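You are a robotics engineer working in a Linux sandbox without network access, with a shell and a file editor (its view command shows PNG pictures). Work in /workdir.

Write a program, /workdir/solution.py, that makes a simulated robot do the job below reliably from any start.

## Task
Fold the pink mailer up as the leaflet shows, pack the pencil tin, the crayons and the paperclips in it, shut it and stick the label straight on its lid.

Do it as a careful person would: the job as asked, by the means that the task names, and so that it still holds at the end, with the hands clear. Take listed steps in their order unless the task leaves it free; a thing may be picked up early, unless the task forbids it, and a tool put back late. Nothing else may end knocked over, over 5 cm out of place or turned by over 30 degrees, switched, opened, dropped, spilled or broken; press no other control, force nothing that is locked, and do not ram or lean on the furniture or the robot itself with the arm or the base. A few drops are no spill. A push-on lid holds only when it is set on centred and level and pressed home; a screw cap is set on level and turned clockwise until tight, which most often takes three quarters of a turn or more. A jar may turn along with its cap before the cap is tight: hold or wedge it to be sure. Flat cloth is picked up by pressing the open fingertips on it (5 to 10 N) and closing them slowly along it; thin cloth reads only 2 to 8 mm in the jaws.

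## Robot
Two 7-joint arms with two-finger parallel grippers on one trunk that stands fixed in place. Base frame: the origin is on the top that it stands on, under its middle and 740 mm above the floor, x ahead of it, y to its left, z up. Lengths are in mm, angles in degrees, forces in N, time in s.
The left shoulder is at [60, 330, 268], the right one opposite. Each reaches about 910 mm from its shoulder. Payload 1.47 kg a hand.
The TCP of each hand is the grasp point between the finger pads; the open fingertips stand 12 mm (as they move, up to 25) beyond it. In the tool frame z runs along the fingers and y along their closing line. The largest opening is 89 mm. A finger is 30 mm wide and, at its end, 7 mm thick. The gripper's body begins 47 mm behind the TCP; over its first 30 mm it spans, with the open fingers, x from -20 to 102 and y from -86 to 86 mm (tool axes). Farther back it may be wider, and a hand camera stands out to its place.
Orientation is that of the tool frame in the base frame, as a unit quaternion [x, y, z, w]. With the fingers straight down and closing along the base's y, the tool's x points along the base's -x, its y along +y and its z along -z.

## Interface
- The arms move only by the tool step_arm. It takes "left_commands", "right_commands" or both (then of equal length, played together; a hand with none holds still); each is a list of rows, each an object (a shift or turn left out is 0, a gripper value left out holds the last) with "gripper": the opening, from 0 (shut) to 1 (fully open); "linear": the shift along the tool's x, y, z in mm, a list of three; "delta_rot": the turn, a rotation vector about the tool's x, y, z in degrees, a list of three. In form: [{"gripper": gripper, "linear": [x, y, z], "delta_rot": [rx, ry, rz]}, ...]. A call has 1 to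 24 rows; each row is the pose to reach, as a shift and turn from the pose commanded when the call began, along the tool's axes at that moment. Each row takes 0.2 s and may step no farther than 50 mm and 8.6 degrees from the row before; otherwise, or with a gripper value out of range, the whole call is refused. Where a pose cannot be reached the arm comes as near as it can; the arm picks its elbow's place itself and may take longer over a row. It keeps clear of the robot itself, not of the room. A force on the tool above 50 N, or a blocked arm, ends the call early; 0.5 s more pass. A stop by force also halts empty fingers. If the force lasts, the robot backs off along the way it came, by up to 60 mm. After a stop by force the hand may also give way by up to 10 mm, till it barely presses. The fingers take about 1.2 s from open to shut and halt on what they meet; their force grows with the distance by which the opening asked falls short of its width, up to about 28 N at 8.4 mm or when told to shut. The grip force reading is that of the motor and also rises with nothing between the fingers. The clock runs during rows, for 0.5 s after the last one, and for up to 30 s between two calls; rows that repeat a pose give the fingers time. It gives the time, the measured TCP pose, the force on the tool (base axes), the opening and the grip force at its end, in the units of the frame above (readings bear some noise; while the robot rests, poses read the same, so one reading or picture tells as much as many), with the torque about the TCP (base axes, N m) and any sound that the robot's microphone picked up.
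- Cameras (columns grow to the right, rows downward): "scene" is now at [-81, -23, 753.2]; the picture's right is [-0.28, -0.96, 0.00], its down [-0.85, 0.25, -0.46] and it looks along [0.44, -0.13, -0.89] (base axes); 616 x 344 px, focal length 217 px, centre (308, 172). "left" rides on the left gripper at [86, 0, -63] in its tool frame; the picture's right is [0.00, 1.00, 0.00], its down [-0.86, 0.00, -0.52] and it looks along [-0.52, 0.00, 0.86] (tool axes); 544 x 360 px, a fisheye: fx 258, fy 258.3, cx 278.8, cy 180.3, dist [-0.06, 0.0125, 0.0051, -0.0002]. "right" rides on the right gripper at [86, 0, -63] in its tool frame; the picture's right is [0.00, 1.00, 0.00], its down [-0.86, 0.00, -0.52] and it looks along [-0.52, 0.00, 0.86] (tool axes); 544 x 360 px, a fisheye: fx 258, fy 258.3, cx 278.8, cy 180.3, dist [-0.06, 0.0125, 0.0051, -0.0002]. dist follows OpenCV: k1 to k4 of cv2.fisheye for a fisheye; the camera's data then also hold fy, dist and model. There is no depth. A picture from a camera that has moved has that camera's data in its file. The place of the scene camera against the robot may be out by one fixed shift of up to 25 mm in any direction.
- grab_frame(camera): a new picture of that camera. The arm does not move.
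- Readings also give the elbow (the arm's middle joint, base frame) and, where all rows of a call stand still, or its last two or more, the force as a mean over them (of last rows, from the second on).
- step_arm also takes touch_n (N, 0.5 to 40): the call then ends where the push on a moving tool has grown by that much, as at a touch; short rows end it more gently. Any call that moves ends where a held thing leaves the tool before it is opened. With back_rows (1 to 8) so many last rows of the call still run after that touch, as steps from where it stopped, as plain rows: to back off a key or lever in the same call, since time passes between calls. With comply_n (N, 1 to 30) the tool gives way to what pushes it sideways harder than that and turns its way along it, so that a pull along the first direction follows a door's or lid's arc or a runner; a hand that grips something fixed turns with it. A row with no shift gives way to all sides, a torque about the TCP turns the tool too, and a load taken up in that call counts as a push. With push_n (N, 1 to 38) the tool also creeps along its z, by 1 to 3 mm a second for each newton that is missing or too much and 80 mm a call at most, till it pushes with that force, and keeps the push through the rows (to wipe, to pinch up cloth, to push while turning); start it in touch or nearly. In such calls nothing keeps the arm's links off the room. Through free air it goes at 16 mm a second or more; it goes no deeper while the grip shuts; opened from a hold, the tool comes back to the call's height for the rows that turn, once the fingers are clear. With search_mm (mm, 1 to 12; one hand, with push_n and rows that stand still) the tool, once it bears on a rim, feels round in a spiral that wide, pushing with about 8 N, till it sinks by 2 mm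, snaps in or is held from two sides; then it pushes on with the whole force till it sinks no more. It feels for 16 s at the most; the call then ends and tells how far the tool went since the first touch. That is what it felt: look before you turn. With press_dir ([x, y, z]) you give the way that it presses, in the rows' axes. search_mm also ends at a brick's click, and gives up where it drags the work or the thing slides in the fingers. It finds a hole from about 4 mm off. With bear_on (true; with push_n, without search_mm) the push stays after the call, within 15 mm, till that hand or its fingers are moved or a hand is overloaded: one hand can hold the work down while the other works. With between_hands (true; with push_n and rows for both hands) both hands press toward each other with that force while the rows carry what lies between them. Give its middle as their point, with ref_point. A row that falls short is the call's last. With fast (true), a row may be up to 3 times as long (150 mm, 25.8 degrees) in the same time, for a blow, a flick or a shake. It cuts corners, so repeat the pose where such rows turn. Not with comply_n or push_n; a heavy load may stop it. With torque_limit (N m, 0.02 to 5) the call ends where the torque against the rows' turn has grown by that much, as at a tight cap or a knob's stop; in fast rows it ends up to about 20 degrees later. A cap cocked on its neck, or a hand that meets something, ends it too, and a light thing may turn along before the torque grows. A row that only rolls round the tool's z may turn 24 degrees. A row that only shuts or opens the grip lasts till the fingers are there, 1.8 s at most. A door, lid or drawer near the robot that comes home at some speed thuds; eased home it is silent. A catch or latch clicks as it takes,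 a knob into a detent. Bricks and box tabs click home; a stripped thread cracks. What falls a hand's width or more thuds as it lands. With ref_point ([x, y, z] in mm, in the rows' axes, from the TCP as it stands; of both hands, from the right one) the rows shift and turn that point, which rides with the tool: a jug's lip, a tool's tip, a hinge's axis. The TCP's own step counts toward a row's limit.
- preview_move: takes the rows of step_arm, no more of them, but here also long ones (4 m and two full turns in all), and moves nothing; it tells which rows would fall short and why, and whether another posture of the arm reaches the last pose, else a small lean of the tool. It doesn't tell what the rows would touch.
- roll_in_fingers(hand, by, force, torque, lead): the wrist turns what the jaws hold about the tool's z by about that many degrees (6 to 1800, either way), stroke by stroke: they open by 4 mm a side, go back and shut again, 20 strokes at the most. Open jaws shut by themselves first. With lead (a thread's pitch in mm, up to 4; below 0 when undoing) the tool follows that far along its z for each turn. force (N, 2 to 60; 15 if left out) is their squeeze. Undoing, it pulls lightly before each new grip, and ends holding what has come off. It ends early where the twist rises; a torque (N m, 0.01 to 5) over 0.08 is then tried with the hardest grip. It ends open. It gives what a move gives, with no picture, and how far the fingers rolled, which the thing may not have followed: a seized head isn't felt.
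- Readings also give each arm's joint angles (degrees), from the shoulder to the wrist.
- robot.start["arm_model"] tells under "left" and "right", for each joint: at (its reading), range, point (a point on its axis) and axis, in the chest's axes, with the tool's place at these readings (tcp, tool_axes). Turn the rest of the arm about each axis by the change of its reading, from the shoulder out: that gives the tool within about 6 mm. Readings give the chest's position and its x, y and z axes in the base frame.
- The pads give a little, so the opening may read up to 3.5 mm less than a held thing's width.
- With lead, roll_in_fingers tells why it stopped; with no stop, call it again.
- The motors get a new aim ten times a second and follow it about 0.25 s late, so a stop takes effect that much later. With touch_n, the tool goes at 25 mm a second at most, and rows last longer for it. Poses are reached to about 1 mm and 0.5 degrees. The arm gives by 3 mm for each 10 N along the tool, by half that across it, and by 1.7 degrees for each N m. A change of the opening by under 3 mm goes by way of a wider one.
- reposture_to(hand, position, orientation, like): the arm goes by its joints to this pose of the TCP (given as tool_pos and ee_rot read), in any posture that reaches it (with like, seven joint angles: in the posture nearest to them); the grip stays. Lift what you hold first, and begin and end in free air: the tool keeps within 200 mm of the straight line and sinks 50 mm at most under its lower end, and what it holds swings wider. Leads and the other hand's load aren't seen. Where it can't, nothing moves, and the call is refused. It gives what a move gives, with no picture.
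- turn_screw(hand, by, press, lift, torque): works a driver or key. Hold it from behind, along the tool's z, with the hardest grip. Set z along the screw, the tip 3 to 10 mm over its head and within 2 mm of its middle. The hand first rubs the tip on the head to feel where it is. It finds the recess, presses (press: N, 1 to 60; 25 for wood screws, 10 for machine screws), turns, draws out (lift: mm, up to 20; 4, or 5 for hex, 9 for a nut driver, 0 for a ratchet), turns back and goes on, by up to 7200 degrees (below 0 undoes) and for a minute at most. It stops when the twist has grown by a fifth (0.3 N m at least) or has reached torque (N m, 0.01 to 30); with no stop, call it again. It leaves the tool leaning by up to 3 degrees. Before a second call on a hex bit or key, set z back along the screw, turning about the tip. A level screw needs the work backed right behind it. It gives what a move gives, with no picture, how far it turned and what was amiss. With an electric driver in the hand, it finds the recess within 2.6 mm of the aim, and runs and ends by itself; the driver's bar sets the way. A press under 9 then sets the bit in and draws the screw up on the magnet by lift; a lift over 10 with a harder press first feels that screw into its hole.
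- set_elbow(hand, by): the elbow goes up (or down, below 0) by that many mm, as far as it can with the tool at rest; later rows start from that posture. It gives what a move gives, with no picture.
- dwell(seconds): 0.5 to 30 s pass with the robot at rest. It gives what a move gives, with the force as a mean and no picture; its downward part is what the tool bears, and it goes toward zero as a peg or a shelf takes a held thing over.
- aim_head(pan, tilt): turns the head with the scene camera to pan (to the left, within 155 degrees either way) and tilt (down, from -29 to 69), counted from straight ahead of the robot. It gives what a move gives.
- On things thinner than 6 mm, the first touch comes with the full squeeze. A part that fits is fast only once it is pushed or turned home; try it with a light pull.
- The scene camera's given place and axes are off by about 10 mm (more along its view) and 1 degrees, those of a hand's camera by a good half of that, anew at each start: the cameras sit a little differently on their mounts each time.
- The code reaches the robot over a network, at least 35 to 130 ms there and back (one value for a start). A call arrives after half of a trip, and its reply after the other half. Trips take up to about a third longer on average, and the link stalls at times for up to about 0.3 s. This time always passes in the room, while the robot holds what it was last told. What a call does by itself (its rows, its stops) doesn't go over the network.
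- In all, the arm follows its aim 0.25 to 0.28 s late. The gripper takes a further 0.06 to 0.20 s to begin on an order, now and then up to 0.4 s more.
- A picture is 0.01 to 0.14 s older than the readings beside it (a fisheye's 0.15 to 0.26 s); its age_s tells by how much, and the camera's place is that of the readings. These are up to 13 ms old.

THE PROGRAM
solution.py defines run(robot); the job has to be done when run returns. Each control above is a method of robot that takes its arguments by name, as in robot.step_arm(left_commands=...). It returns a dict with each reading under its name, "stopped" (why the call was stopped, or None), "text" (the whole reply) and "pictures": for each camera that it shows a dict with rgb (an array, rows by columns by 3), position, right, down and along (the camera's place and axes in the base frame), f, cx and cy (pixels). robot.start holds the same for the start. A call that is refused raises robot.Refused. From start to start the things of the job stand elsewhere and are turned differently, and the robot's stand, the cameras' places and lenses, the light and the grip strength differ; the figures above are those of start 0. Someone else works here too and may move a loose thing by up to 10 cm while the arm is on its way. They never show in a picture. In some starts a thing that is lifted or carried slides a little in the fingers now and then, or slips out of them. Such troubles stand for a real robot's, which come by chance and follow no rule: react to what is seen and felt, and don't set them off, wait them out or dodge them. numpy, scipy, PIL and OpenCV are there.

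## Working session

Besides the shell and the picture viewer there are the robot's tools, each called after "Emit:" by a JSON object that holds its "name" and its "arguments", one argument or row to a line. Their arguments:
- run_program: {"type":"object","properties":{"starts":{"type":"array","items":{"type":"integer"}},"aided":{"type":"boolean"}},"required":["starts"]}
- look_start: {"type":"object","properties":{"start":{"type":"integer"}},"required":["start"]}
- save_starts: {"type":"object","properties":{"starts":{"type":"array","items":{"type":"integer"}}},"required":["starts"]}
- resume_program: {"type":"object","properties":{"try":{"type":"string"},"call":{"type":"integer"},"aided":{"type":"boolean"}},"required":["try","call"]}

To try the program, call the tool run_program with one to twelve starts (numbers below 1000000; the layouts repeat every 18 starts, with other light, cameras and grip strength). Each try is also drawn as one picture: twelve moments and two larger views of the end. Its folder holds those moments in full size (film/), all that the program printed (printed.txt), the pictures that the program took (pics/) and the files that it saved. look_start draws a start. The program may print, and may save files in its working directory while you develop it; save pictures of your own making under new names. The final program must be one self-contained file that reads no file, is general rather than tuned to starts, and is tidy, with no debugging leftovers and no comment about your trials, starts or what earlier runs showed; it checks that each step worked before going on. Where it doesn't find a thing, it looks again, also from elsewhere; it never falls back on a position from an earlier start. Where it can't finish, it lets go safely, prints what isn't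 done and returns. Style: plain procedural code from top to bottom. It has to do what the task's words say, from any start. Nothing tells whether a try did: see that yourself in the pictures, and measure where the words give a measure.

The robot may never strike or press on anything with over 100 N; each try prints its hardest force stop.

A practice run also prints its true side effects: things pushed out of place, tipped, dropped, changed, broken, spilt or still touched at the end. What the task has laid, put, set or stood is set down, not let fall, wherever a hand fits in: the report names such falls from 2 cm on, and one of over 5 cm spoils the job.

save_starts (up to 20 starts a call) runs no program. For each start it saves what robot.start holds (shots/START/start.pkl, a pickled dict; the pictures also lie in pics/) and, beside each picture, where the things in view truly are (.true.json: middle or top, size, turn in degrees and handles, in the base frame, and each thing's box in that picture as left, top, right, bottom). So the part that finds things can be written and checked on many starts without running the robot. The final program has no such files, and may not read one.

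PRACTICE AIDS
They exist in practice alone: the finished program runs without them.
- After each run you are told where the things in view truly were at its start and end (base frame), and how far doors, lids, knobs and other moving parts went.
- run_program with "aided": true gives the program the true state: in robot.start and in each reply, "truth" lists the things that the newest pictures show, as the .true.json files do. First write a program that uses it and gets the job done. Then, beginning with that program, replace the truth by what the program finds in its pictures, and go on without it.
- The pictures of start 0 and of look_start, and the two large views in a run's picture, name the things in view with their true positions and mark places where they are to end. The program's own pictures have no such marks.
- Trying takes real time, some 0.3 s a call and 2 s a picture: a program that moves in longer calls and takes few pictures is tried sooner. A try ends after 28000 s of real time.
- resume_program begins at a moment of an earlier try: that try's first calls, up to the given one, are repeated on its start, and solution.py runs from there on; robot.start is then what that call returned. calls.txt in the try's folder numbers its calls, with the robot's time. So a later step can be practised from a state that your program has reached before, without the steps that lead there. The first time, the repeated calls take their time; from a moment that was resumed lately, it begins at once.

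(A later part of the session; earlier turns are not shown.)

```bash
cd /workdir && cat dev/job.py
```

```text
# ---------------------------------------------------------------- folding

FRONT, BACK = np.array([0, -64, 1.5]), np.array([0, 64, 1.5])


def on_mailer(*path):
    return [(st.mailer @ target, opening) for target, opening in path]


def above(waypoint, height):
    return pose(height * UP) @ waypoint[0], waypoint[1]


def leaning(toward, angle, camera):
    """Axes of a hand that points down, with its wrist leaning toward one side."""
    return spin(np.cross(UP, unit(toward)) * angle) @ tool_axes(-UP, camera)


def hand_on(side):
    """The hand that works at the mailer's +u end (side 1) or its -u end (side -1)."""
    return 'left' if side * st.mailer[1, 0] > 0 else 'right'


def fingertips(hand):
    return carry(tool_pose(hand), (0, 0, tip_reach(width(hand))))


def pushing(point, normal, axes):
    """The shut hand with its fingertips against a point of a panel that faces along normal."""
    x, y, z = normal @ axes
    clearance = 15 * abs(x) + max(half * abs(y) + back * z for half, back in ((7, 0), (13, 15), (13, 27)))
    return tips_at(point + normal * clearance, axes)


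def hold_down(hand, spot, axes, newtons, z=3):
    """Press on the mailer with shut fingers, and keep pressing."""
    down, = on_mailer(pushing(np.array([*spot, z]), UP, axes))
    travel(hand, [above(down, 130), down])
    move(hand, [above(down, 3)])
    shift(hand, (0, 0, 0), rest=7, push_n=newtons, bear_on=True, comply_n=2, press_dir=(-axes[2]).tolist())


def let_up(hand, height=130):
    shift(hand, 25 * UP, step=12)
    settle(hand)
    shift(hand, (height - 25) * UP)


def at_edge(hinge, edge, angle, axes, opening=OPEN, depth=0.0, bite=0.0):
    """The open hand with the inside of one finger behind the free edge of a long wall that stands at an angle.

    The finger reaches past the edge by depth and aims into it by bite.
    """
    out = unit(hinge * V)
    point = carry(turn_about(hinge, np.cross(out, UP) * angle), [*edge, 0.7] - bite * out)
    return on_mailer(tips_at(point + depth * axes[:, 2], axes, opening, out))[0]


def prise_front_wall(hand, side):
    """Lift the flat front wall by one fingertip that pushes on its edge, far enough for its crease to take a set."""
    def at(angle, bite):
        return at_edge(FRONT, (side * 30, -139), angle, leaning(-V, 3, side * U), bite=bite)

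    travel(hand, [above(at(0, -8), 110), at(0, -8), at(90, 0), above(at(180, 0), 180)])
    move(hand, [above(at(0, -8), 4)], rest=1)
    sag = (st.aim[hand] - tool_pose(hand))[2, 3]
    move(hand, [above(at(0, -8), sag)])
    bite, push = -1, 0
    while push < 9.5:
        bite += np.clip((11 - push) / 1.2, 1, 5)
        if bite > 20:
            raise Failed('no edge')
        move(hand, [above(at(0, bite), sag)], step=4, rest=4)
        push = -force(hand) @ st.mailer[:3, 1]; D(f'bite {bite:.1f}')
    move(hand, [above(at(angle, bite), sag) for angle in np.linspace(0, 47, 8)], rest=6); D('prised')
    move(hand, [at(40, bite), at(33, bite), at(26, bite), at(23, -14)])


def on_front_wall(u, opening, lean):
    """The hand with the upright front wall between its fingers, leaning toward the nearer end."""
    end = np.sign(u) * U
    return st.mailer @ tips_at((u, -64, 46), leaning(end, lean, end), 3)[0], opening


def catch_front_wall(hand, side):
    def at(angle, lean, opening, depth, bite):
        return at_edge(FRONT, (side * 30, -139), angle, leaning(-V, lean, side * U), opening, depth, bite)

    move(hand, [at(22, 15, 70, 0, -14), at(20, 25, 60, 19, -14), at(20, 25, 60, 19, 0)]
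         + [at(angle, min(25, 90 - angle), min(60, 115 - angle), 18 + angle / 8, 0) for angle in range(30, 91, 10)]
         + [on_front_wall(side * 30, 0, 0)], rest=5)


def floor_lifted(side, angle):
    return st.mailer @ pose(128 * np.array([0, 1 - cos(angle), sin(angle)])) @ np.linalg.inv(st.mailer) @ on_front_wall(side * 30, 0, 0)[0], 0


def front_wall_turned(side, angle, opening=0):
    return st.mailer @ turn_about(FRONT, U * (90 - angle)) @ np.linalg.inv(st.mailer) @ on_front_wall(side * 30, 0, 0)[0], opening


def behind_lid(side, angle):
    over = np.interp(angle, (80, 105), (0, 1))
    axes = (spin(-U * np.interp(angle, (60, 90), (5, 0)))
            @ leaning(side * U, np.interp(angle, (25, 80), (5, 28)), side * U + 0.36 * over * V))
    depth = np.interp(angle, (25, 85), (35, 25))
    return at_edge(BACK, (side * (126 - 22 * over), 251), angle, axes, OPEN, depth * (1 - over), depth * over)


def raise_back_wall(hand, side):
    path = [behind_lid(side, angle) for angle in np.linspace(24, 138, 14)]
    clear = pose(st.mailer[:3, 1] * 16) @ path[0][0], OPEN
    travel(hand, [above(clear, 90), clear, *path[::3]])
    move(hand, [clear]); D('behind')
    move(hand, path[1:], rest=10); D('held')
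    move(hand, path[:4:-1] + [offset(path[5], (side * 70, 0, 30))]); D('rest')


def on_back(side, angle, radius):
    along, normal = np.array([0, cos(angle), sin(angle)]), np.array([0, sin(angle), -cos(angle)])
    point = BACK + side * np.interp(radius, (66, 246), (25, 65)) * U + radius * along + 1.5 * normal
    return on_mailer(pushing(point, normal, leaning(V, np.interp(angle, (60, 125), (0, 8)), side * U)))[0]


def crease_back_wall(hand, side, over):
    path = [on_back(side, angle, 246) for angle in np.linspace(56, 135, 10)]
    down = [on_back(side, 134, 110)] + [on_back(side, angle, 66) for angle in np.linspace(130, over, 6)]
    travel(hand, [above(path[0], 100), *path[::3], down[-1]])
    slow(hand, path, 'lid', 5); slow(hand, down, 'crease', 1, step=20); wait(4); D('held'); snap('scene', 'crease')
    move(hand, down[::-1] + path[:1:-1] + [above(path[2], 70)], rest=2); D('rest')


def prop_lid(hand, side, first):
    path = [on_back(side, angle, 246) for angle in np.linspace(first, 93, 4)]
    travel(hand, [above(path[0], 80), *path[::3]])
    move(hand, path, rest=2); D('propped')


def leave_lid(hand, side):
    move(hand, [on_back(side, 80, 246), above(on_back(side, 80, 246), 70)])


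def behind_ear(side, end, angle):
    along, normal = np.array([side * cos(angle), -end * sin(angle), 0]), np.array([side * sin(angle), end * cos(angle), 0])
    turn, lean, height, radius = 0, 25, 34, 48
    if end > 0:
        turn, lean, height, radius = (np.interp(angle, (15, 75), ends) for ends in ((0, 48), (48, 35), (24, 28), (51, 48)))
    point = [side * 104.5, end * 72, height] + radius * along + 1.5 * normal
    return on_mailer(pushing(point, normal, spin(-side * turn * UP) @ leaning(side * U, lean, -V)))[0]


def offset(waypoint, by):
    return pose(st.mailer[:3, :3] @ by) @ waypoint[0], waypoint[1]


def fold_ears(hand, side):
    back, front = ([behind_ear(side, end, angle) for angle in np.linspace(first, 153, 12)] for end, first in ((1, -35), (-1, 0)))
    ways = ([offset(back[0], (side * out, 15, up)) for out, up in ((45, 110), (45, 10), (0, 0))],
            [offset(front[0], (0, -20, up)) for up in (75, 0)])
    travel(hand, ways[0] + back[::4] + front[::4])
    for way, path in zip(ways, (back, front)):
        move(hand, way); D('ear')
        slow(hand, path, 'ear', 6); wait(3); D('held')
        move(hand, path[:5:-1] + [offset(path[6], (side * 15, 0, 80))], rest=2); D('rest')
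    snap(hand, f'ears{side}'); D('seen')


def take_front_wall(hand, side, lean=4):
    closing = [(pose(st.mailer[:3, 1] * -opening / 7) @ on_front_wall(side * 45, 0, lean)[0], opening) for opening in (70, 55, 40, 25, 10, 0)]
    travel(hand, [above(closing[0], 100), closing[0]])
    move(hand, closing, rest=5); D('pinch')
    if not 1.5 < width(hand) < 5: raise Failed('pinch')


def leave_front_wall(hand):
    grip(hand, 40)
    shift(hand, 110 * UP)


def on_edge(flap, angle, lean, opening=OPEN, depth=0.0, bite=0.0):
    """The open hand with the inside of one finger behind a flap's free edge, reaching past it by depth and aiming into it by bite."""
    axes = leaning(-V, lean, flap.camera * U)
    point = carry(turn_about(1.5 * UP, -U * angle), (0, bite - flap.length, 0.7))
    return st.mailer @ flap.frame @ tips_at(point + depth * axes[:, 2], axes, opening, -V)[0], opening


def on_flap(flap, rise=0.0, opening=0.0):
    """The hand with an upright flap between its fingers, while the panel that the flap hangs on has risen by an angle."""
    point = 46 * UP + flap.base * np.array([0, 1 - cos(rise), sin(rise)])
    return st.mailer @ flap.frame @ tips_at(point, tool_axes(-UP, flap.camera * U), 3)[0], opening


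def tip_height(hand):
    half = width(hand) / 2 + 7
    corners = [(x, y, tip_reach(min(width(hand), OPEN))) for x in (-15, 15) for y in (-half, half)]
    return carry(tool_pose(hand), corners)[:, 2].min()


def feel_edge(hand, flap, newtons):
    """Skim the table with one fingertip till it pushes on a flap's edge; give the bite and the height aimed at."""
    lift = 3.0
    for bite, height in ((-18, 2.0), (-13, 1.2), (-8, 0.8), (-3, -0.4)):
        move(hand, [above(on_edge(flap, 0, 4, bite=bite), lift)], rest=1)
        lift += height - tip_height(hand)
    push = 0
    while push < newtons - 1.5 and bite < 22 and force(hand)[2] < 15:
        bite += np.clip((newtons - push) / 1.3, 1, 6) + 2 * (bite < 0)
        move(hand, [above(on_edge(flap, 0, 4, bite=bite), lift)], step=4, rest=3)
        push = -force(hand) @ (st.mailer @ flap.frame)[:3, 1] - 0.4 * max(force(hand)[2], 0); D(f'bite {bite:.1f} z{tip_height(hand):.1f}')
    return bite, lift + max(force(hand)[2], 0) / 3


def prise(hand, flap, newtons):
    """Lift a flat flap by one fingertip that pushes on its edge, far enough for its crease to take a set."""
    outside = on_edge(flap, 0, 4, bite=-24)
    travel(hand, [above(outside, 110), on_edge(flap, 0, 4), on_edge(flap, 20, 25), on_flap(flap), on_flap(flap, 80)])
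    for attempt in range(4):
        move(hand, [above(outside, 50), above(outside, 5)])
        bite, lift = feel_edge(hand, flap, newtons)
        arc = [above(on_edge(flap, angle, 4, bite=bite + newtons * angle / 250), lift) for angle in np.linspace(0, 47, 9)]
        move(hand, arc, rest=8); D('prised')
        if -force(hand) @ (st.mailer @ flap.frame)[:3, 1] > 1.3:
            move(hand, [on_edge(flap, angle, 4, bite=bite) for angle in (40, 33, 26)] + [on_edge(flap, 23, 4, bite=-14)])
            return
    raise Failed('a flap could not be lifted')


def sweep_side(hand, side):
    def at(radius, angle, lean=25, opening=60):
        point = np.array([side * (108 + radius * cos(angle)), 0, 1.5 + radius * sin(angle)])
        return on_mailer(tips_at(point, leaning(side * U, lean, -V), opening, side * U))[0]

    arc = [at(np.interp(angle, (3, 56), (146, 113)), angle) for angle in np.linspace(3, 108, 12)]
    move(hand, [at(172, 9, 15, 70), at(162, 3)]); D('under')
    slow(hand, arc, 'sweep', 3); wait(3)
    move(hand, arc[:5:-1] + [offset(arc[6], (side * 15, 0, 70))]); snap(hand, f'side{side}'); D('left')


def raise_side(hand, side, v=0):
    flap = SimpleNamespace(frame=flat_pose(side * 183, v, side * 90), length=82 + 3 * (v != 0), base=75, camera=-side)
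    prise(hand, flap, 5.5)
    sweep_side(hand, side)


def fork(side, u, z, lean, opening):
    return on_mailer(tips_at((side * u, -12, z), spin(U * min(lean, 6)) @ leaning(side * U, lean, -V), opening, side * U))[0]


def roll_side(hand, side):
    way = [fork(side, 280, 130, 25, 64), fork(side, 275, 60, 45, 64)]
    travel(hand, way + [fork(side, 110, 58, 45, 64), fork(side, 110, 14, 0, 11)])
    move(hand, way)
    clicks = st.clicks
    slow(hand, [fork(side, 110, *row) for row in ((58, 45, 64), (54, 15, 62), (48, 5, 60), (36, 0, 56), (29, 0, 50), (23, 0, 42),
                                                  (18, 0, 32), (14, 0, 24), (13, 0, 18), (13, 0, 12))], 'roll', 2, step=12)
    if st.clicks == clicks:
        grip(hand, 0); D('squeezed')
    if st.clicks == clicks:
        move(hand, [fork(side, 110, z, 0, 12) for z in (13, 13, 13, 11, 9)], rest=2); D('palm')
    for newtons in (15, 25, 36):
        if st.clicks == clicks:
            shift(hand, (0, 0, 0), rest=10, push_n=newtons); D(f'press z{tool_pose(hand)[2,3]:.1f}')
    if st.clicks == clicks:
        shift(hand, (0, 0, 0), 0, rest=10, push_n=36); D(f'hard z{tool_pose(hand)[2,3]:.1f}')
    if st.clicks == clicks:
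        raise Failed('no click')
    move(hand, [fork(side, 114, z, 0, 19) for z in (10, 12, 16, 30)], rest=2); D('up')
    grip(hand, 0)


def lid_frames(lid, tuck):
    """Frames on the lid's crease and on the tuck flap's: z runs along the panel, and y out of its outer face."""
    first = pose((0, 64, 76.5), spin(U * lid))
    return first, first @ pose(125 * UP, spin(U * tuck))


def crease_tuck_flap(hand, side):
    def at(lid, tuck, opening, back=0):
        axes = leaning(side * U, 55, side * U)
        return st.mailer @ lid_frames(lid, tuck)[1] @ tips_at((side * 62, 0, 42) - back * axes[:, 2], axes, 3)[0], opening

    fold = [at(-angle / 14, angle, 0) for angle in np.linspace(0, 132, 14)]
    travel(hand, [at(0, 0, 70, 100), *fold[::4], fold[-1]])
    move(hand, [at(0, 0, 70)]); grip(hand, 0); D('tuck pinched')
    slow(hand, fold, 'tuck', 5); wait(3)
    move(hand, fold[:8:-1] + [at(0, 76, 0)]); grip(hand, 25); move(hand, [at(0, 76, 25, 100)]); D('tuck left')


def behind_wing(side, angle):
    along, normal = np.array([side * cos(angle), -sin(angle), 0]), np.array([side * sin(angle), cos(angle), 0])
    axes = spin(-side * np.interp(angle, (20, 150), (0, 58)) * UP) @ leaning(side * U, 72, -side * U)
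    point = [side * 97, 64 - 10 * cos(angle), 146] + 48 * along + 1.5 * normal
    return on_mailer(pushing(point, normal, axes))[0]


def fold_wing(hand, side):
    path = [behind_wing(side, angle) for angle in np.linspace(0, 170, 14)]
    way = [offset(path[0], (side * out, 40, up)) for out, up in ((60, 60), (0, 0))]
    travel(hand, way + path[1::4])
    move(hand, way); slow(hand, path, 'wing', 5); wait(4); D('held')
    move(hand, path[:5:-1] + [offset(path[6], (side * 50, 0, 40))]); snap(hand, f'wing{side}'); D('rest')


def over_lid(side, lid, radius, lean, opening):
    """The hand astride the tuck flap's crease, with its rear fingertip on the lid."""
    point = carry(lid_frames(lid, 0)[0], (side * 20, 1.5, radius))
    return on_mailer(tips_at(point, leaning(-V, lean, side * U), opening, V))[0]


def tucking(side, lid, tuck, lean):
    """The same, with its front fingertip on the tuck flap."""
    first, second = lid_frames(lid, tuck)
    _, depth, radius = carry(np.linalg.inv(first) @ second, (0, 1.5, 45))
    opening = (1.5 - depth) / cos(lid - lean)
    return over_lid(side, lid, radius - opening * sin(lid - lean), lean, opening)


def hold_ridge(hand, side):
    axes = leaning(side * U, 72, -V)
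    down, = on_mailer(tips_at((side * 103.5, -30, 85), axes))
    travel(hand, [offset(down, (side * 70, 0, 30)), down])
    move(hand, [above(down, 12), above(down, 3)])
    shift(hand, (0, 0, 0), rest=8, push_n=12, bear_on=True, comply_n=2, press_dir=(-axes[2]).tolist())
    P('ridge', carry(np.linalg.inv(true_frame() if true_frame() is not None else st.mailer), fingertips(hand)).round(1))


def shut_lid(hand, side):
    first = over_lid(side, 0, 108, -38, 62)
    way = [offset(first, (0, 35, up)) for up in (80, 10)] + [first]
    path = [tucking(side, *row) for row in ((3, 85, -27), (6, 98, -18), (10, 108, -10), (20, 113, -2), (30, 113, 4), (40, 113, 10), (50, 113, 15), (56, 113, 18), (62, 113, 20), (67, 110, 20))]
    home = [over_lid(side, *row) for row in ((72, 64, 16, 80), (80, 68, 10, 84), (88, 70, 0, 84), (89, 72, -10, 80))]
    travel(hand, way + path[::3] + home[::2])
    move(hand, way); D('astride')
    slow(hand, path, 'shut', 1, step=15); snap(hand, 'tucked'); snap(OTHER[hand], 'tucked2')
    slow(hand, home, 'home', 1, step=15)
    let_up(hand, 60); wait(3); snap(hand, 'shut'); D('let go')
    down, = on_mailer(tips_at((0, -45, 79), tool_axes(-UP, side * U)))
    move(hand, [above(down, 70)]); move(hand, [above(down, 5)], step=10, rest=2); D('near')
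    for n in (5, 12):
        shift(hand, (0, 0, 0), rest=10, push_n=n); D(f'pressed {tip_height(hand):.1f}')
    let_up(hand); wait(10); snap(hand, 'shut2'); snap('scene', 'shut3'); D('shut')


# ---------------------------------------------------------------- packing

def holding(lean, roll=0.0):
    """The hand across a thing that lies along u, leaning toward its camera at the +u end."""
    height = 4 + 15 * abs(sin(lean)) + 20 * abs(sin(roll))
    return tips_at(height * UP, spin(U * roll) @ leaning(U, lean, U), 48)[0]


def plan_packing(thing, slots):
    """The hand, the grasp and the place in the mailer that leave the most room."""
    best = -np.inf, None
    for hand in sorted(HANDS, key=lambda hand: np.linalg.norm(thing.frame[:3, 3] - st.model[hand]['point'][0])):
        margins = [rate_postures(hand, on_mailer(above((slot, 48), 120), (slot, 58)))[1][0] for slot in slots]
        room = min(max(margins), 40)
        options = sorted((abs(lean - 10) / 3 + abs(twist) / 3 + abs(roll), end + twist, lean, roll)
                         for end in (0, 180) for twist in (0, -22, 22) for lean in (10, 0, 19, 28) for roll in (0, -7, 7))
        for cost, turn, lean, roll in options:
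            if room - cost <= best[0]:
                break
            grasp = thing.frame @ flat_pose(0, 0, turn) @ holding(lean, roll)
            opening = 70 if turn % 180 == 0 else 82
            path = [(grasp @ pose(-110 * UP), opening), (grasp, opening)]
            score = min(rate_postures(hand, path)[1][0], room) - cost
            if score > best[0]:
                best = score, (hand, path, st.mailer @ slots[np.argmax(margins)]); note_ = hand, turn, lean, roll, margins
    P('plan', round(best[0]), note_)
    return best[1]


def pack(thing, slots):
    hand, path, slot = plan_packing(thing, slots)
    travel(hand, path)
    move(hand, path[1:], step=25)
    grip(hand, 0); D('gripped')
    move(hand, [(path[0][0], 0)], rest=3); D('lifted')
    travel(hand, [above((slot, 0), 125), (slot, 0)], load=75)
    move(hand, [above((slot, 0), 25)], step=25, rest=1)
    move(hand, [above((slot, 0), -6)], touch_n=5); D(f'down {(tool_pose(hand) - slot)[2, 3]:.1f}')
    grip(hand, 59)
    let_up(hand, 150); snap(hand, 'packed' + thing.name[:3])
    t = TR[thing.name]; D(f"{carry(np.linalg.inv(st.mailer), t['centre']).round()} {t['yaw']} {t['tilt']}")
```

```bash
cd /workdir && cat dev/dbg.py; echo -------; cat dev/x2.py; echo -------; cat dev/x3.py; echo ------; cat dev/x5.py; echo -----; cat dev/x4.py; cat b; cat o
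```

```text
# ================================================================ DEV ONLY
import pickle, builtins, time as _time, traceback
LOG=[]; TR={}; SHOWN={}
def P(*a):
    with open('out.txt','a') as f: builtins.print(*a,file=f)
class Spy:
    def __init__(s,r):
        s.r=r; s.start=dict(r.start); s.Refused=r.Refused; s.n=0; s.t=r.start.get('time',0)
        s.start.setdefault('arm_model',MODEL); s.seen(s.start)
    def seen(s,r):
        s.t=r.get('time',s.t)
        for t in r.get('truth',[]): TR[t['name'].replace('pink mailer ','')]=dict(t,t=s.t)
    def __getattr__(s,name):
        def f(**kw):
            try: r=getattr(s.r,name)(**kw)
            except s.r.Refused as e:
                s.n+=1; P(f'  #{s.n} REFUSED',name,str(e)[:150],np.round(kw.get('position',0)),np.round(kw.get('like',0))); raise
            s.n+=1; s.seen(r)
            LOG.append((s.n,name,kw,{k:v for k,v in r.items() if k not in('pictures','text')}))
            ex={k:v for k,v in r.items() if not k.startswith(('left_','right_','chest','head','left joints','right joints','stopped','stops so')) and k not in('text','time','truth','pictures','taken')}
            if ex: P(f'  #{s.n} EXTRA',str(ex)[:250])
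            if r.get('stopped') and 'as was asked' not in r['stopped']: P(f'  #{s.n} STOP',r['stopped'][:130])
            if name=='reposture_to':
                d=np.array(r[kw['hand']+'_joint angles'])-kw['like']
                if abs(d).max()>15: P(f'  #{s.n} posture',kw['hand'],np.round(kw['like']),'got',r[kw['hand']+'_joint angles'])
            return r
        return f
def snap(c,name):
    r=st.robot.grab_frame(camera=c); p=r['pictures'][c]
    pickle.dump((p,{k:v for k,v in st.reading.items() if k not in('pictures','text')},dict(TR)),open(name+'.pkl','wb')); cv2.imwrite(name+'.png',p['rgb'][:,:,::-1])
    return p
def dev_init(robot):
    robot=Spy(robot)
    st.robot=robot; st.model=robot.start['arm_model']; st.reading=robot.start
    if 'left_tool_pos' not in robot.start: st.reading=robot.dwell(seconds=0.5)
    st.chest=np.array(st.reading['chest position']); st.furniture=[]; st.clicks=0
    st.aim={h:tool_pose(h) for h in HANDS}; st.opening={h:(OPEN if width(h)>87 else width(h)) for h in HANDS}
def run(robot):
    t0=_time.time(); dev_init(robot)
    try: main()
    except Exception: P(traceback.format_exc()[-900:])
    P('end',st.reading['time'],'real',round(_time.time()-t0),'cpu',round(_time.process_time()))
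    pickle.dump(LOG,open('log.pkl','wb'))
MODEL= {'left': {'at': [41.91, 4.95, 7.93, 95.48, -0.69, 79.62, -130.06], 'range': [[-175.0, 175.0], [-116.0, 118.0], [-175.0, 175.0], [-3.0, 181.0], [-175.0, 175.0], [-95.0, 178.0], [-175.0, 175.0]], 'point': [[60.0, 330.0, 0.0], [60.0, 330.0, 0.0], [78.8, 313.1, 291.9], [112.5, 273.1, 287.5], [339.1, 5.2, 302.0], [339.1, 5.2, 302.0], [388.0, -53.0, 205.0]], 'axis': [[0.0, 0.0, -1.0], [0.668, 0.7442, 0.0], [-0.0642, 0.0576, -0.9963], [0.7639, 0.6452, -0.0119], [-0.6331, 0.7528, 0.1802], [0.7654, 0.6436, 0.0], [0.0, 0.0, 1.0]], 'slides': [False, False, False, False, False, False, False], 'tcp': [388.0, -53.0, 55.2], 'tool_axes': [[-1.0, 0.0, 0.0], [0.0, 1.0, 0.0], [0.0, 0.0, -1.0]]}, 'right': {'at': [-89.46, -14.88, 0.58, 124.01, 0.15, 70.87, 91.05], 'range': [[-175.0, 175.0], [-116.0, 118.0], [-175.0, 175.0], [-3.0, 181.0], [-175.0, 175.0], [-95.0, 178.0], [-175.0, 175.0]], 'point': [[60.0, -330.0, 0.0], [60.0, -330.0, 0.0], [59.3, -254.8, 283.2], [60.3, -305.5, 296.7], [66.9, -654.4, 257.6], [66.9, -654.4, 257.6], [68.3, -730.4, 160.6]], 'axis': [[0.0, 0.0, 1.0], [1.0, 0.0095, 0.0], [-0.0024, 0.2567, 0.9665], [0.9998, 0.0193, -0.0026], [0.0173, -0.9446, -0.3278], [0.9998, 0.0184, 0.0], [0.0, 0.0, -1.0]], 'slides': [False, False, False, False, False, False, False], 'tcp': [68.3, -730.4, 10.8], 'tool_axes': [[-1.0, 0.0, 0.0], [0.0, 1.0, 0.0], [0.0, 0.0, -1.0]]}}
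FLAT={'pink mailer':(0,0),'front wall':(0,-64),'back wall':(0,64),'right outer wall':(108,0),'left outer wall':(-108,0)}
def true_frame():
    now=st.robot.t; A=[];B=[];w=0
    for n,uv in FLAT.items():
        if n in TR and TR[n]['t']==now:
            A.append(complex(*uv)); B.append(complex(*TR[n].get('pivot',TR[n]['centre'])[:2]))
            if 'axis' in TR[n]: w+=4000*complex(*TR[n]['axis'][:2])/(complex(*uv)/abs(complex(*uv))*-1j)
    if not A: return None
    A=np.array(A);B=np.array(B); w+=np.sum((B-B.mean())*np.conj(A-A.mean()))
    if TR['pink mailer']['t']==now: w+=3000*np.exp(1j*np.radians(TR['pink mailer']['yaw']))
    w/=abs(w); c=B.mean()-w*A.mean()
    return flat_pose(c.real,c.imag,np.degrees(np.angle(w)))
SH={'front wall':'F','back wall':'B','lid':'L','tuck flap':'T'}
for _s in('left','right'):
    for _n,_k in (('front ear','fe'),('back ear','be'),('outer wall','o'),('wall top','t'),('inner wall','i'),('lid wing','w')): SH[_s+' '+_n]=('+' if _s=='right' else '-')+_k
def D(tag):
    now=st.robot.t; T=true_frame(); B=getattr(st,'mailer',np.eye(4)); s=''
    if T is not None: E=np.linalg.inv(B)@T; s=f"d({E[0,3]:.1f},{E[1,3]:.1f},{heading(E[:,0]):.1f})"
    m=TR.get('pink mailer')
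    if m and m['t']==now and (m['tilt'] or m['centre'][2]>2): s+=f" z{m['centre'][2]:.0f} tilt{m['tilt']}"
    for n in ('lid','left back ear','right back ear'):
        if 'back wall' in TR and TR['back wall']['t']!=now and n in TR and TR[n]['t']==now:
            q=carry(np.linalg.inv(B if T is None else T),TR[n]['pivot']); TR['back wall'].update(t=now+1e-9,now=heading((q[1]-64,q[2]-1.5))); break
    ch=[n for n in SH if n in TR and abs(TR[n]['now']-SHOWN.get(n,0))>1.5]
    a=' '.join(f"{SH[n]}{TR[n]['now']:.0f}" for n in ch); SHOWN.update({n:TR[n]['now'] for n in ch})
    f=' '.join(h[0].upper()+str((B[:3,:3].T@force(h)).round(1).tolist()).replace(' ','')+f'w{width(h):.0f}' for h in HANDS)
    P(f"#{st.robot.n} {now:.0f}s {tag} {s} {a} {f}")
    if m and m['centre'][2]<-10: raise Failed('fell')
def slow(hand,path,tag,every=1,**kw):
    for i in range(0,len(path),every):
        r=move(hand,path[i:i+every],rest=2,**kw); D(f'{tag}{i}')
    return r
def locate():
    st.robot.grab_frame(camera='scene'); st.mailer=true_frame()
def wait(t): note(st.robot.dwell(seconds=t))
def bulk(back):
    st.bulk=[(pose((0,0,40)),(165,75,40)),(turn_about(BACK,U*back)@pose((0,202,0)),(162,55,6)),(turn_about(BACK,U*back)@pose((0,198,0)),(95,134,6))]
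-------
def main():
    st.bulk=[]
    for h in sorted(HANDS,key=lambda h:-abs(tool_pose(h)[1,3])): park(h)
    note(st.robot.aim_head(pan=0,tilt=65)); locate()
    s=1 if st.mailer[1,3]*st.mailer[1,0]>0 else -1
    near,far=hand_on(s),hand_on(-s)
    ax=leaning(-s*U,28,-s*U)
    hold_down(far,(s*15,48),ax,25); D('hold')
    prise_front_wall(near,s); catch_front_wall(near,s); D('pinch')
    let_up(far,26); move(far,on_mailer(pushing(np.array([s*15,100,25]),UP,ax),pushing(np.array([s*15,100,6]),UP,ax)))
    shift(far,(0,0,0),rest=7,push_n=22,bear_on=True,comply_n=2,press_dir=(-ax[2]).tolist()); D('hop')
    slow(near,[floor_lifted(s,a) for a in np.linspace(7,72,10)],'lift',5); wait(3); D('lifted')
    move(near,[floor_lifted(s,a) for a in (60,50,40,34)]); D('lowered')
    let_up(far); shift(far,st.mailer[:3,0]*-s*60)
    st.mailer=flat_pose(360,-125,90)
    move(near,[floor_lifted(s,34)],step=15); D('slid')
    move(near,[floor_lifted(s,a) for a in (25,15,7,0)],rest=2); D('down')
    path=[front_wall_turned(s,a) for a in np.linspace(90,139,8)]
    move(near,path); wait(4); D('over')
    move(near,path[::-1]+[front_wall_turned(s,82)],rest=2); D('back')
    bulk(30); hold_down(far,(-s*70,20),leaning(-s*U,20,-s*U),10)
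    leave_front_wall(near); D('left'); locate()
    hold_down(near,(s*176,-15),leaning(s*U,30,-V),30); D('hold2'); let_up(far)
    raise_back_wall(far,-s); bulk(65)
    crease_back_wall(far,-s,{-67:156,-3:162,0:168}[int(st.robot.start['left_tool_pos'][1])]); bulk(88)
    fold_ears(far,-s)
    hold_down(far,(-s*170,0),leaning(-s*U,20,-V),30); D('hold3'); let_up(near)
    fold_ears(near,s)
    raise_side(near,s); st.bulk.append((pose((s*150,0,70)),(40,66,70)))
    hold_down(near,(s*55,-2),spin(U*5)@leaning(s*U,10,-V),25); let_up(far); D('floor')
    raise_side(far,-s); st.bulk.append((pose((-s*150,0,70)),(40,66,70)))
    right_back_wall(far,-s)
    let_up(near,150); take_front_wall(near,s)
    roll_side(far,-s)
    squeeze(far,-s)
    grip(far,30); shift(far,60*UP); snap(far,'end'); D('end')
-------
def main():
    st.mailer=flat_pose(364,-129,89.2); s=-1; near,far='right','left'; bulk(75); st.opening['right']=0
    let_up(near,150)
    hold_down(far,(-s*170,0),leaning(-s*U,20,-V),30); D('hold3')
    raise_side(near,s); st.bulk.append((pose((s*150,0,70)),(40,66,70)))
    take_front_wall(near,s)
    let_up(far)
    raise_side(far,-s,-34); st.bulk.append((pose((-s*150,0,70)),(40,66,70)))
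    prop_lid(far,-s,64); wait(8); leave_lid(far,-s)
    roll_side(far,-s); bulk(90)
    leave_front_wall(near); D('left')
    roll_side(near,s)
    grip(near,30); let_up(near); snap(near,'end'); D('end')
    grip(far,30); let_up(far); park(far); tail()
def tail():
    s=-1; near,far='right','left'; locate(); bulk(90); st.bulk[0]=(pose((0,0,39)),(110,66,39)); D('box')
    st.robot.grab_frame(camera='right')
    th=lambda n: SimpleNamespace(name=n,frame=flat_pose(*TR[n]['centre'][:2],TR[n]['yaw']))
    pack(th('crayons'),[flat_pose(31,6,-90,3)@holding(12)])
    pack(th('paperclips'),[flat_pose(-31,0,-90,3)@holding(12)])
    pack(th('pencil tin'),[flat_pose(12*e,-10,90-90*e,20)@holding(10,8*e) for e in (1,-1)])
    locate(); take_front_wall(near,s,20)
    crease_tuck_flap(far,-s); st.bulk[2]=(pose((0,32,215)),(95,36,15)); fold_wing(far,-s)
    leave_front_wall(near); park(near); take_front_wall(far,-s,20)
    fold_wing(near,s); st.bulk[1]=(pose((0,32,140)),(100,36,62)); hold_ridge(near,s); leave_front_wall(far)
    shut_lid(far,-s)
------
def main():
    st.mailer=flat_pose(364,-129,89.2); s=-1; near,far='right','left'; bulk(75); st.opening['right']=0
    let_up(near,150)
    hold_down(far,(-s*170,0),leaning(-s*U,20,-V),30); D('hold3')
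    raise_side(near,s); st.bulk.append((pose((s*150,0,70)),(40,66,70)))
    take_front_wall(near,s)
    let_up(far)
    raise_side(far,-s,-34); st.bulk.append((pose((-s*150,0,70)),(40,66,70)))
    prop_lid(far,-s,64); wait(8); leave_lid(far,-s)
    roll_side(far,-s); bulk(90)
    leave_front_wall(near); D('left')
    roll_side(near,s)
    grip(near,30); let_up(near); snap(near,'end'); D('end')
    grip(far,30); let_up(far); park(far); tail()
def tail():
    s=-1; near,far='right','left'; locate(); bulk(90); st.bulk[0]=(pose((0,0,39)),(110,66,39)); D('box')
    st.robot.grab_frame(camera='right')
    th=lambda n: SimpleNamespace(name=n,frame=flat_pose(*TR[n]['centre'][:2],TR[n]['yaw']))
    pack(th('crayons'),[flat_pose(31,6,-90,3)@holding(12)])
    pack(th('paperclips'),[flat_pose(-31,0,-90,3)@holding(12)])
    pack(th('pencil tin'),[flat_pose(12*e,-10,90-90*e,20)@holding(10,8*e) for e in (1,-1)])
    locate(); take_front_wall(near,s,20)
    crease_tuck_flap(far,-s); st.bulk[2]=(pose((0,32,215)),(95,36,15)); fold_wing(far,-s)
    leave_front_wall(near); park(near); take_front_wall(far,-s,20)
    fold_wing(near,s); st.bulk[1]=(pose((0,32,140)),(100,36,62)); hold_ridge(near,s); leave_front_wall(far)
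    shut_lid(far,-s)
def main():
    st.opening['left']=0; locate(); D('in')
    tail()
-----
def lab(tag):
    st.robot.grab_frame(camera='right') if 0 else None
    t=TR.get('label'); q=S_(t)
    P(f"#{st.robot.n} {tag}",q,'F',(st.mailer[:3,:3].T@force('left')).round(1),'w',width('left'))
def S_(t): return (carry(np.linalg.inv(st.mailer),t['centre']).round(0).tolist(),t['yaw'],t['tilt'],t['foot_top_z'],t['size'],t['t']==st.robot.t)
def view(point,frm):
    look=unit(np.array(point)-frm); down=unit(-UP-look*(-UP@look))
    x=-0.86*down-0.52*look; z=-0.52*down+0.86*look
    ax=tool_axes(z,x); return pose(np.array(frm)-ax@[86,0,-63],ax),OPEN
def main():
    st.bulk=[]
    for h in sorted(HANDS,key=lambda h:-abs(tool_pose(h)[1,3])): park(h)
    note(st.robot.aim_head(pan=15,tilt=65)); locate(); M=st.mailer
    t=TR['label']; st.mailer=F=flat_pose(*t['centre'][:2],t['yaw'])
    st.furniture=[(F@pose((0,33,37)),(60,59,37),0)]
    def at(v,z,pitch,opening): return on_mailer(tips_at((0,v,z),leaning(-V,90-pitch,U),opening))[0]
    H=np.array([0,-17.,76.5])
    def seg(pitch,opening=0): return offset(at(H[1]-14*cos(pitch),H[2]+14*sin(pitch),pitch,opening),(H[0],0,0))
    hand='left'; eye='right'
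    def Fm(): return st.mailer[:3,:3].T@force(hand)
    def say(tag):
        t=TR['label']; g=TR.get('label feeder'); I=np.linalg.inv(st.mailer)
        P(f"#{st.robot.n} {tag}",carry(I,t['centre']).round(0),t['tilt'],round(wrap(t['yaw']-heading(st.mailer[:,0]))),t['foot_top_z'],'F',Fm().round(0),'T',(I[:3,:3]@st.reading['left_wrist_torque']).round(1),'w',width(hand),'' if g is None else g['tilt'])
    travel('right',[view(carry(F,(0,-20,90)),carry(F,(-230,-20,170)))])
    travel('left',[at(-100,130,10,24),at(-32,75,0,24),at(-32,90,90,0),at(30,150,90,0)])
    def turn(angles):
        for p in angles:
            move(hand,[seg(p)],step=6,rest=3); f=Fm(); H[1:]+=np.where(abs(f[1:])>1,f[1:],0)/3
        say(f'turn{p}')
    def pull(p,lim):
        for d in (1,1,1,2,2,3,4,5,6,8):
            H[:]+=d*np.array([0,-cos(p),sin(p)]); move(hand,[seg(p)],step=3,rest=5); say(f'pull{p}')
            if -Fm()[2]>lim: break
    var={-53:0,-67:1,-3:2,0:3}[int(st.robot.start['left_tool_pos'][1])]
    u=(-35,35)[var]; H[:]=u,-17,75.7; p=(5,30)[var]
    def rolled(r,up=0): return pose(up*UP)@F@turn_about((np.sign(u)*16.7,0,75),-V*r*np.sign(u))@np.linalg.inv(F)@seg(p)[0],0
    move('left',[offset(seg(p,34),(0,-45,0)),seg(p,34)],rest=2); grip(hand,0); say(f'gripped{u}')
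    for r in (4,10,20,30,45):
        move(hand,[rolled(r)],rest=4); say(f'roll{r}'); move(hand,[rolled(r,3)],rest=4); say('try')
        if np.linalg.norm(Fm())<1.5: break
    move(hand,[rolled(r,15)],step=4,rest=3); say('up'); move(hand,[rolled(r,50),rolled(0,100)],rest=3); snap(eye,'up'); say('up')
    st.mailer=M@pose((40,0,0)); H[:]=u,-17,130; p=(35,50)[var]
    travel('right',[view(carry(st.mailer,(0,-10,10)),carry(st.mailer,(-200,-20,200)))])
    travel('left',[seg(p),offset(seg(p),(0,0,-120)),offset(seg(80),(0,0,-120))]); snap(eye,'over'); say('over')
    for q in (p+8,p-12,p*.45,p*.25,3,0):
        H[1:]=50-67*cos(min(q,p)),4+67*sin(q); move(hand,[seg(p)],step=10,rest=3); snap(eye,f'd{q}'); say(f'down{q}')
    hold_down(eye,(0,8),leaning(-U+.3*V,40,-U),10,4); say('held')
    grip(hand,10); say('open')
    for d in (2,4,7,11,16,22,30,45):
        way=np.array([0,-cos(p),sin(p)]) if var==0 else np.array([0,-1,0])
        move(hand,[offset(seg(p,10),d*way)],step=4,rest=4); say(f'out{d}')
    move(hand,[offset(seg(p,10),(0,-60,100))]); say('away')
    let_up(eye); snap(eye,'end'); say('end')
#!/bin/bash
cd /workdir; f=""; for x in "$@"; do f="$f dev/$x.py"; done; cat $f > solution.py; python dev/lint.py; date +%H:%M:%S
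#!/bin/bash
# ./o [from-line] [start] [width]: out.txt of the last run without stale angles
date +%H:%M; cd /workdir; n=$(ls runs | sort -V | tail -1 | cut -d_ -f1)
for d in runs/${n}_start${2:-*}; do echo $d; tail -n ${1:-+1} $d/out.txt | sed -E 's/ [-+A-Z][a-z]*-?[0-9]+\?//g; s/(-?[0-9]+)\.[0-9]([],])/\1\2/g' | cut -c1-${3:-190}; done
```

```bash
cd /workdir && ./o +1 | cut -c1-220
```

```text
19:31
runs/057_start18
#1 428s in d(0,0,0.0) F90 B86 -be90 -o90 -t89 -i91 +t86 L[0,0,0]w0 R[0,-0,0]w30
#2 428s box d(0,0,0.0)  L[0,0,0]w0 R[0,-0,0]w30
plan 40 ('right', 0, 10, 0, [np.float64(44.25511118597758)])
#7 437s gripped d(0,0,0.0)  L[-0,0,0]w0 R[0,0,1]w48
#8 439s lifted d(0,0,0.0)  L[0,-0,-0]w0 R[0,0,-0]w48
#11 446s down 2.2 d(0,-0,0.1) +be90 +o90 +i94 L[0,-0,0]w0 R[-0,0,-0]w48
#15 450s [29.  7. 12.] -1.0 0 d(0,-0,0.1)  L[-0,-0,-0]w0 R[0,-0,0]w59
plan 34 ('right', 180, 19, 0, [np.float64(44.885495933256124)])
#21 461s gripped d(0,-1,-0.0)  L[-0,-0,-0]w0 R[0,0,0]w48
#22 463s lifted d(0,-1,-0.0)  L[0,0,0]w0 R[0,0,0]w48
  #24 REFUSED reposture_to it found no way there; nothing moved [ 567. -367.  279.] [ 66. -49. -71. 144.  56.   5.  -8.]
  #25 REFUSED reposture_to it found no way there; nothing moved [ 539. -226.  370.] [ 68. -43. -61. 135.  33.  32.  19.]
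  #26 REFUSED reposture_to it found no way there; nothing moved [ 539. -226.  470.] [ 63. -38. -52. 123.  31.  43.  30.]
  #27 REFUSED reposture_to it found no way there; nothing moved [ 551. -426.  538.] [ 24. -35. -34. 126.  59.  26. -16.]
  #29 REFUSED reposture_to it found no way there; nothing moved [ 605. -260.  526.] [ 80. -50. -58. 124.  48.  11.  -0.]
  #31 REFUSED reposture_to it found no way there; nothing moved [ 587. -257.  688.] [ 83. -46. -52. 107.  54.  16.  -3.]
Traceback (most recent call last):
  File "solution.py", line 782, in run
    try: main()
         ~~~~^^
  File "solution.py", line 852, in main
    tail()
    ~~~~^^
  File "solution.py", line 843, in tail
    pack(th('paperclips'),[flat_pose(-31,0,-90,3)@holding(12)])
    ~~~~^^^^^^^^^^^^^^^^^^^^^^^^^^^^^^^^^^^^^^^^^^^^^^^^^^^^^^^
  File "solution.py", line 736, in pack
    travel(hand, [above((slot, 0), 125), (slot, 0)], load=75)
    ~~~~~~^^^^^^^^^^^^^^^^^^^^^^^^^^^^^^^^^^^^^^^^^^^^^^^^^^^
  File "solution.py", line 349, in travel
    raise Failed(f'the {hand} arm found no way to its work')
<run_path>.Failed: the right arm found no way to its work

end 468.0 real 38 cpu 2
```

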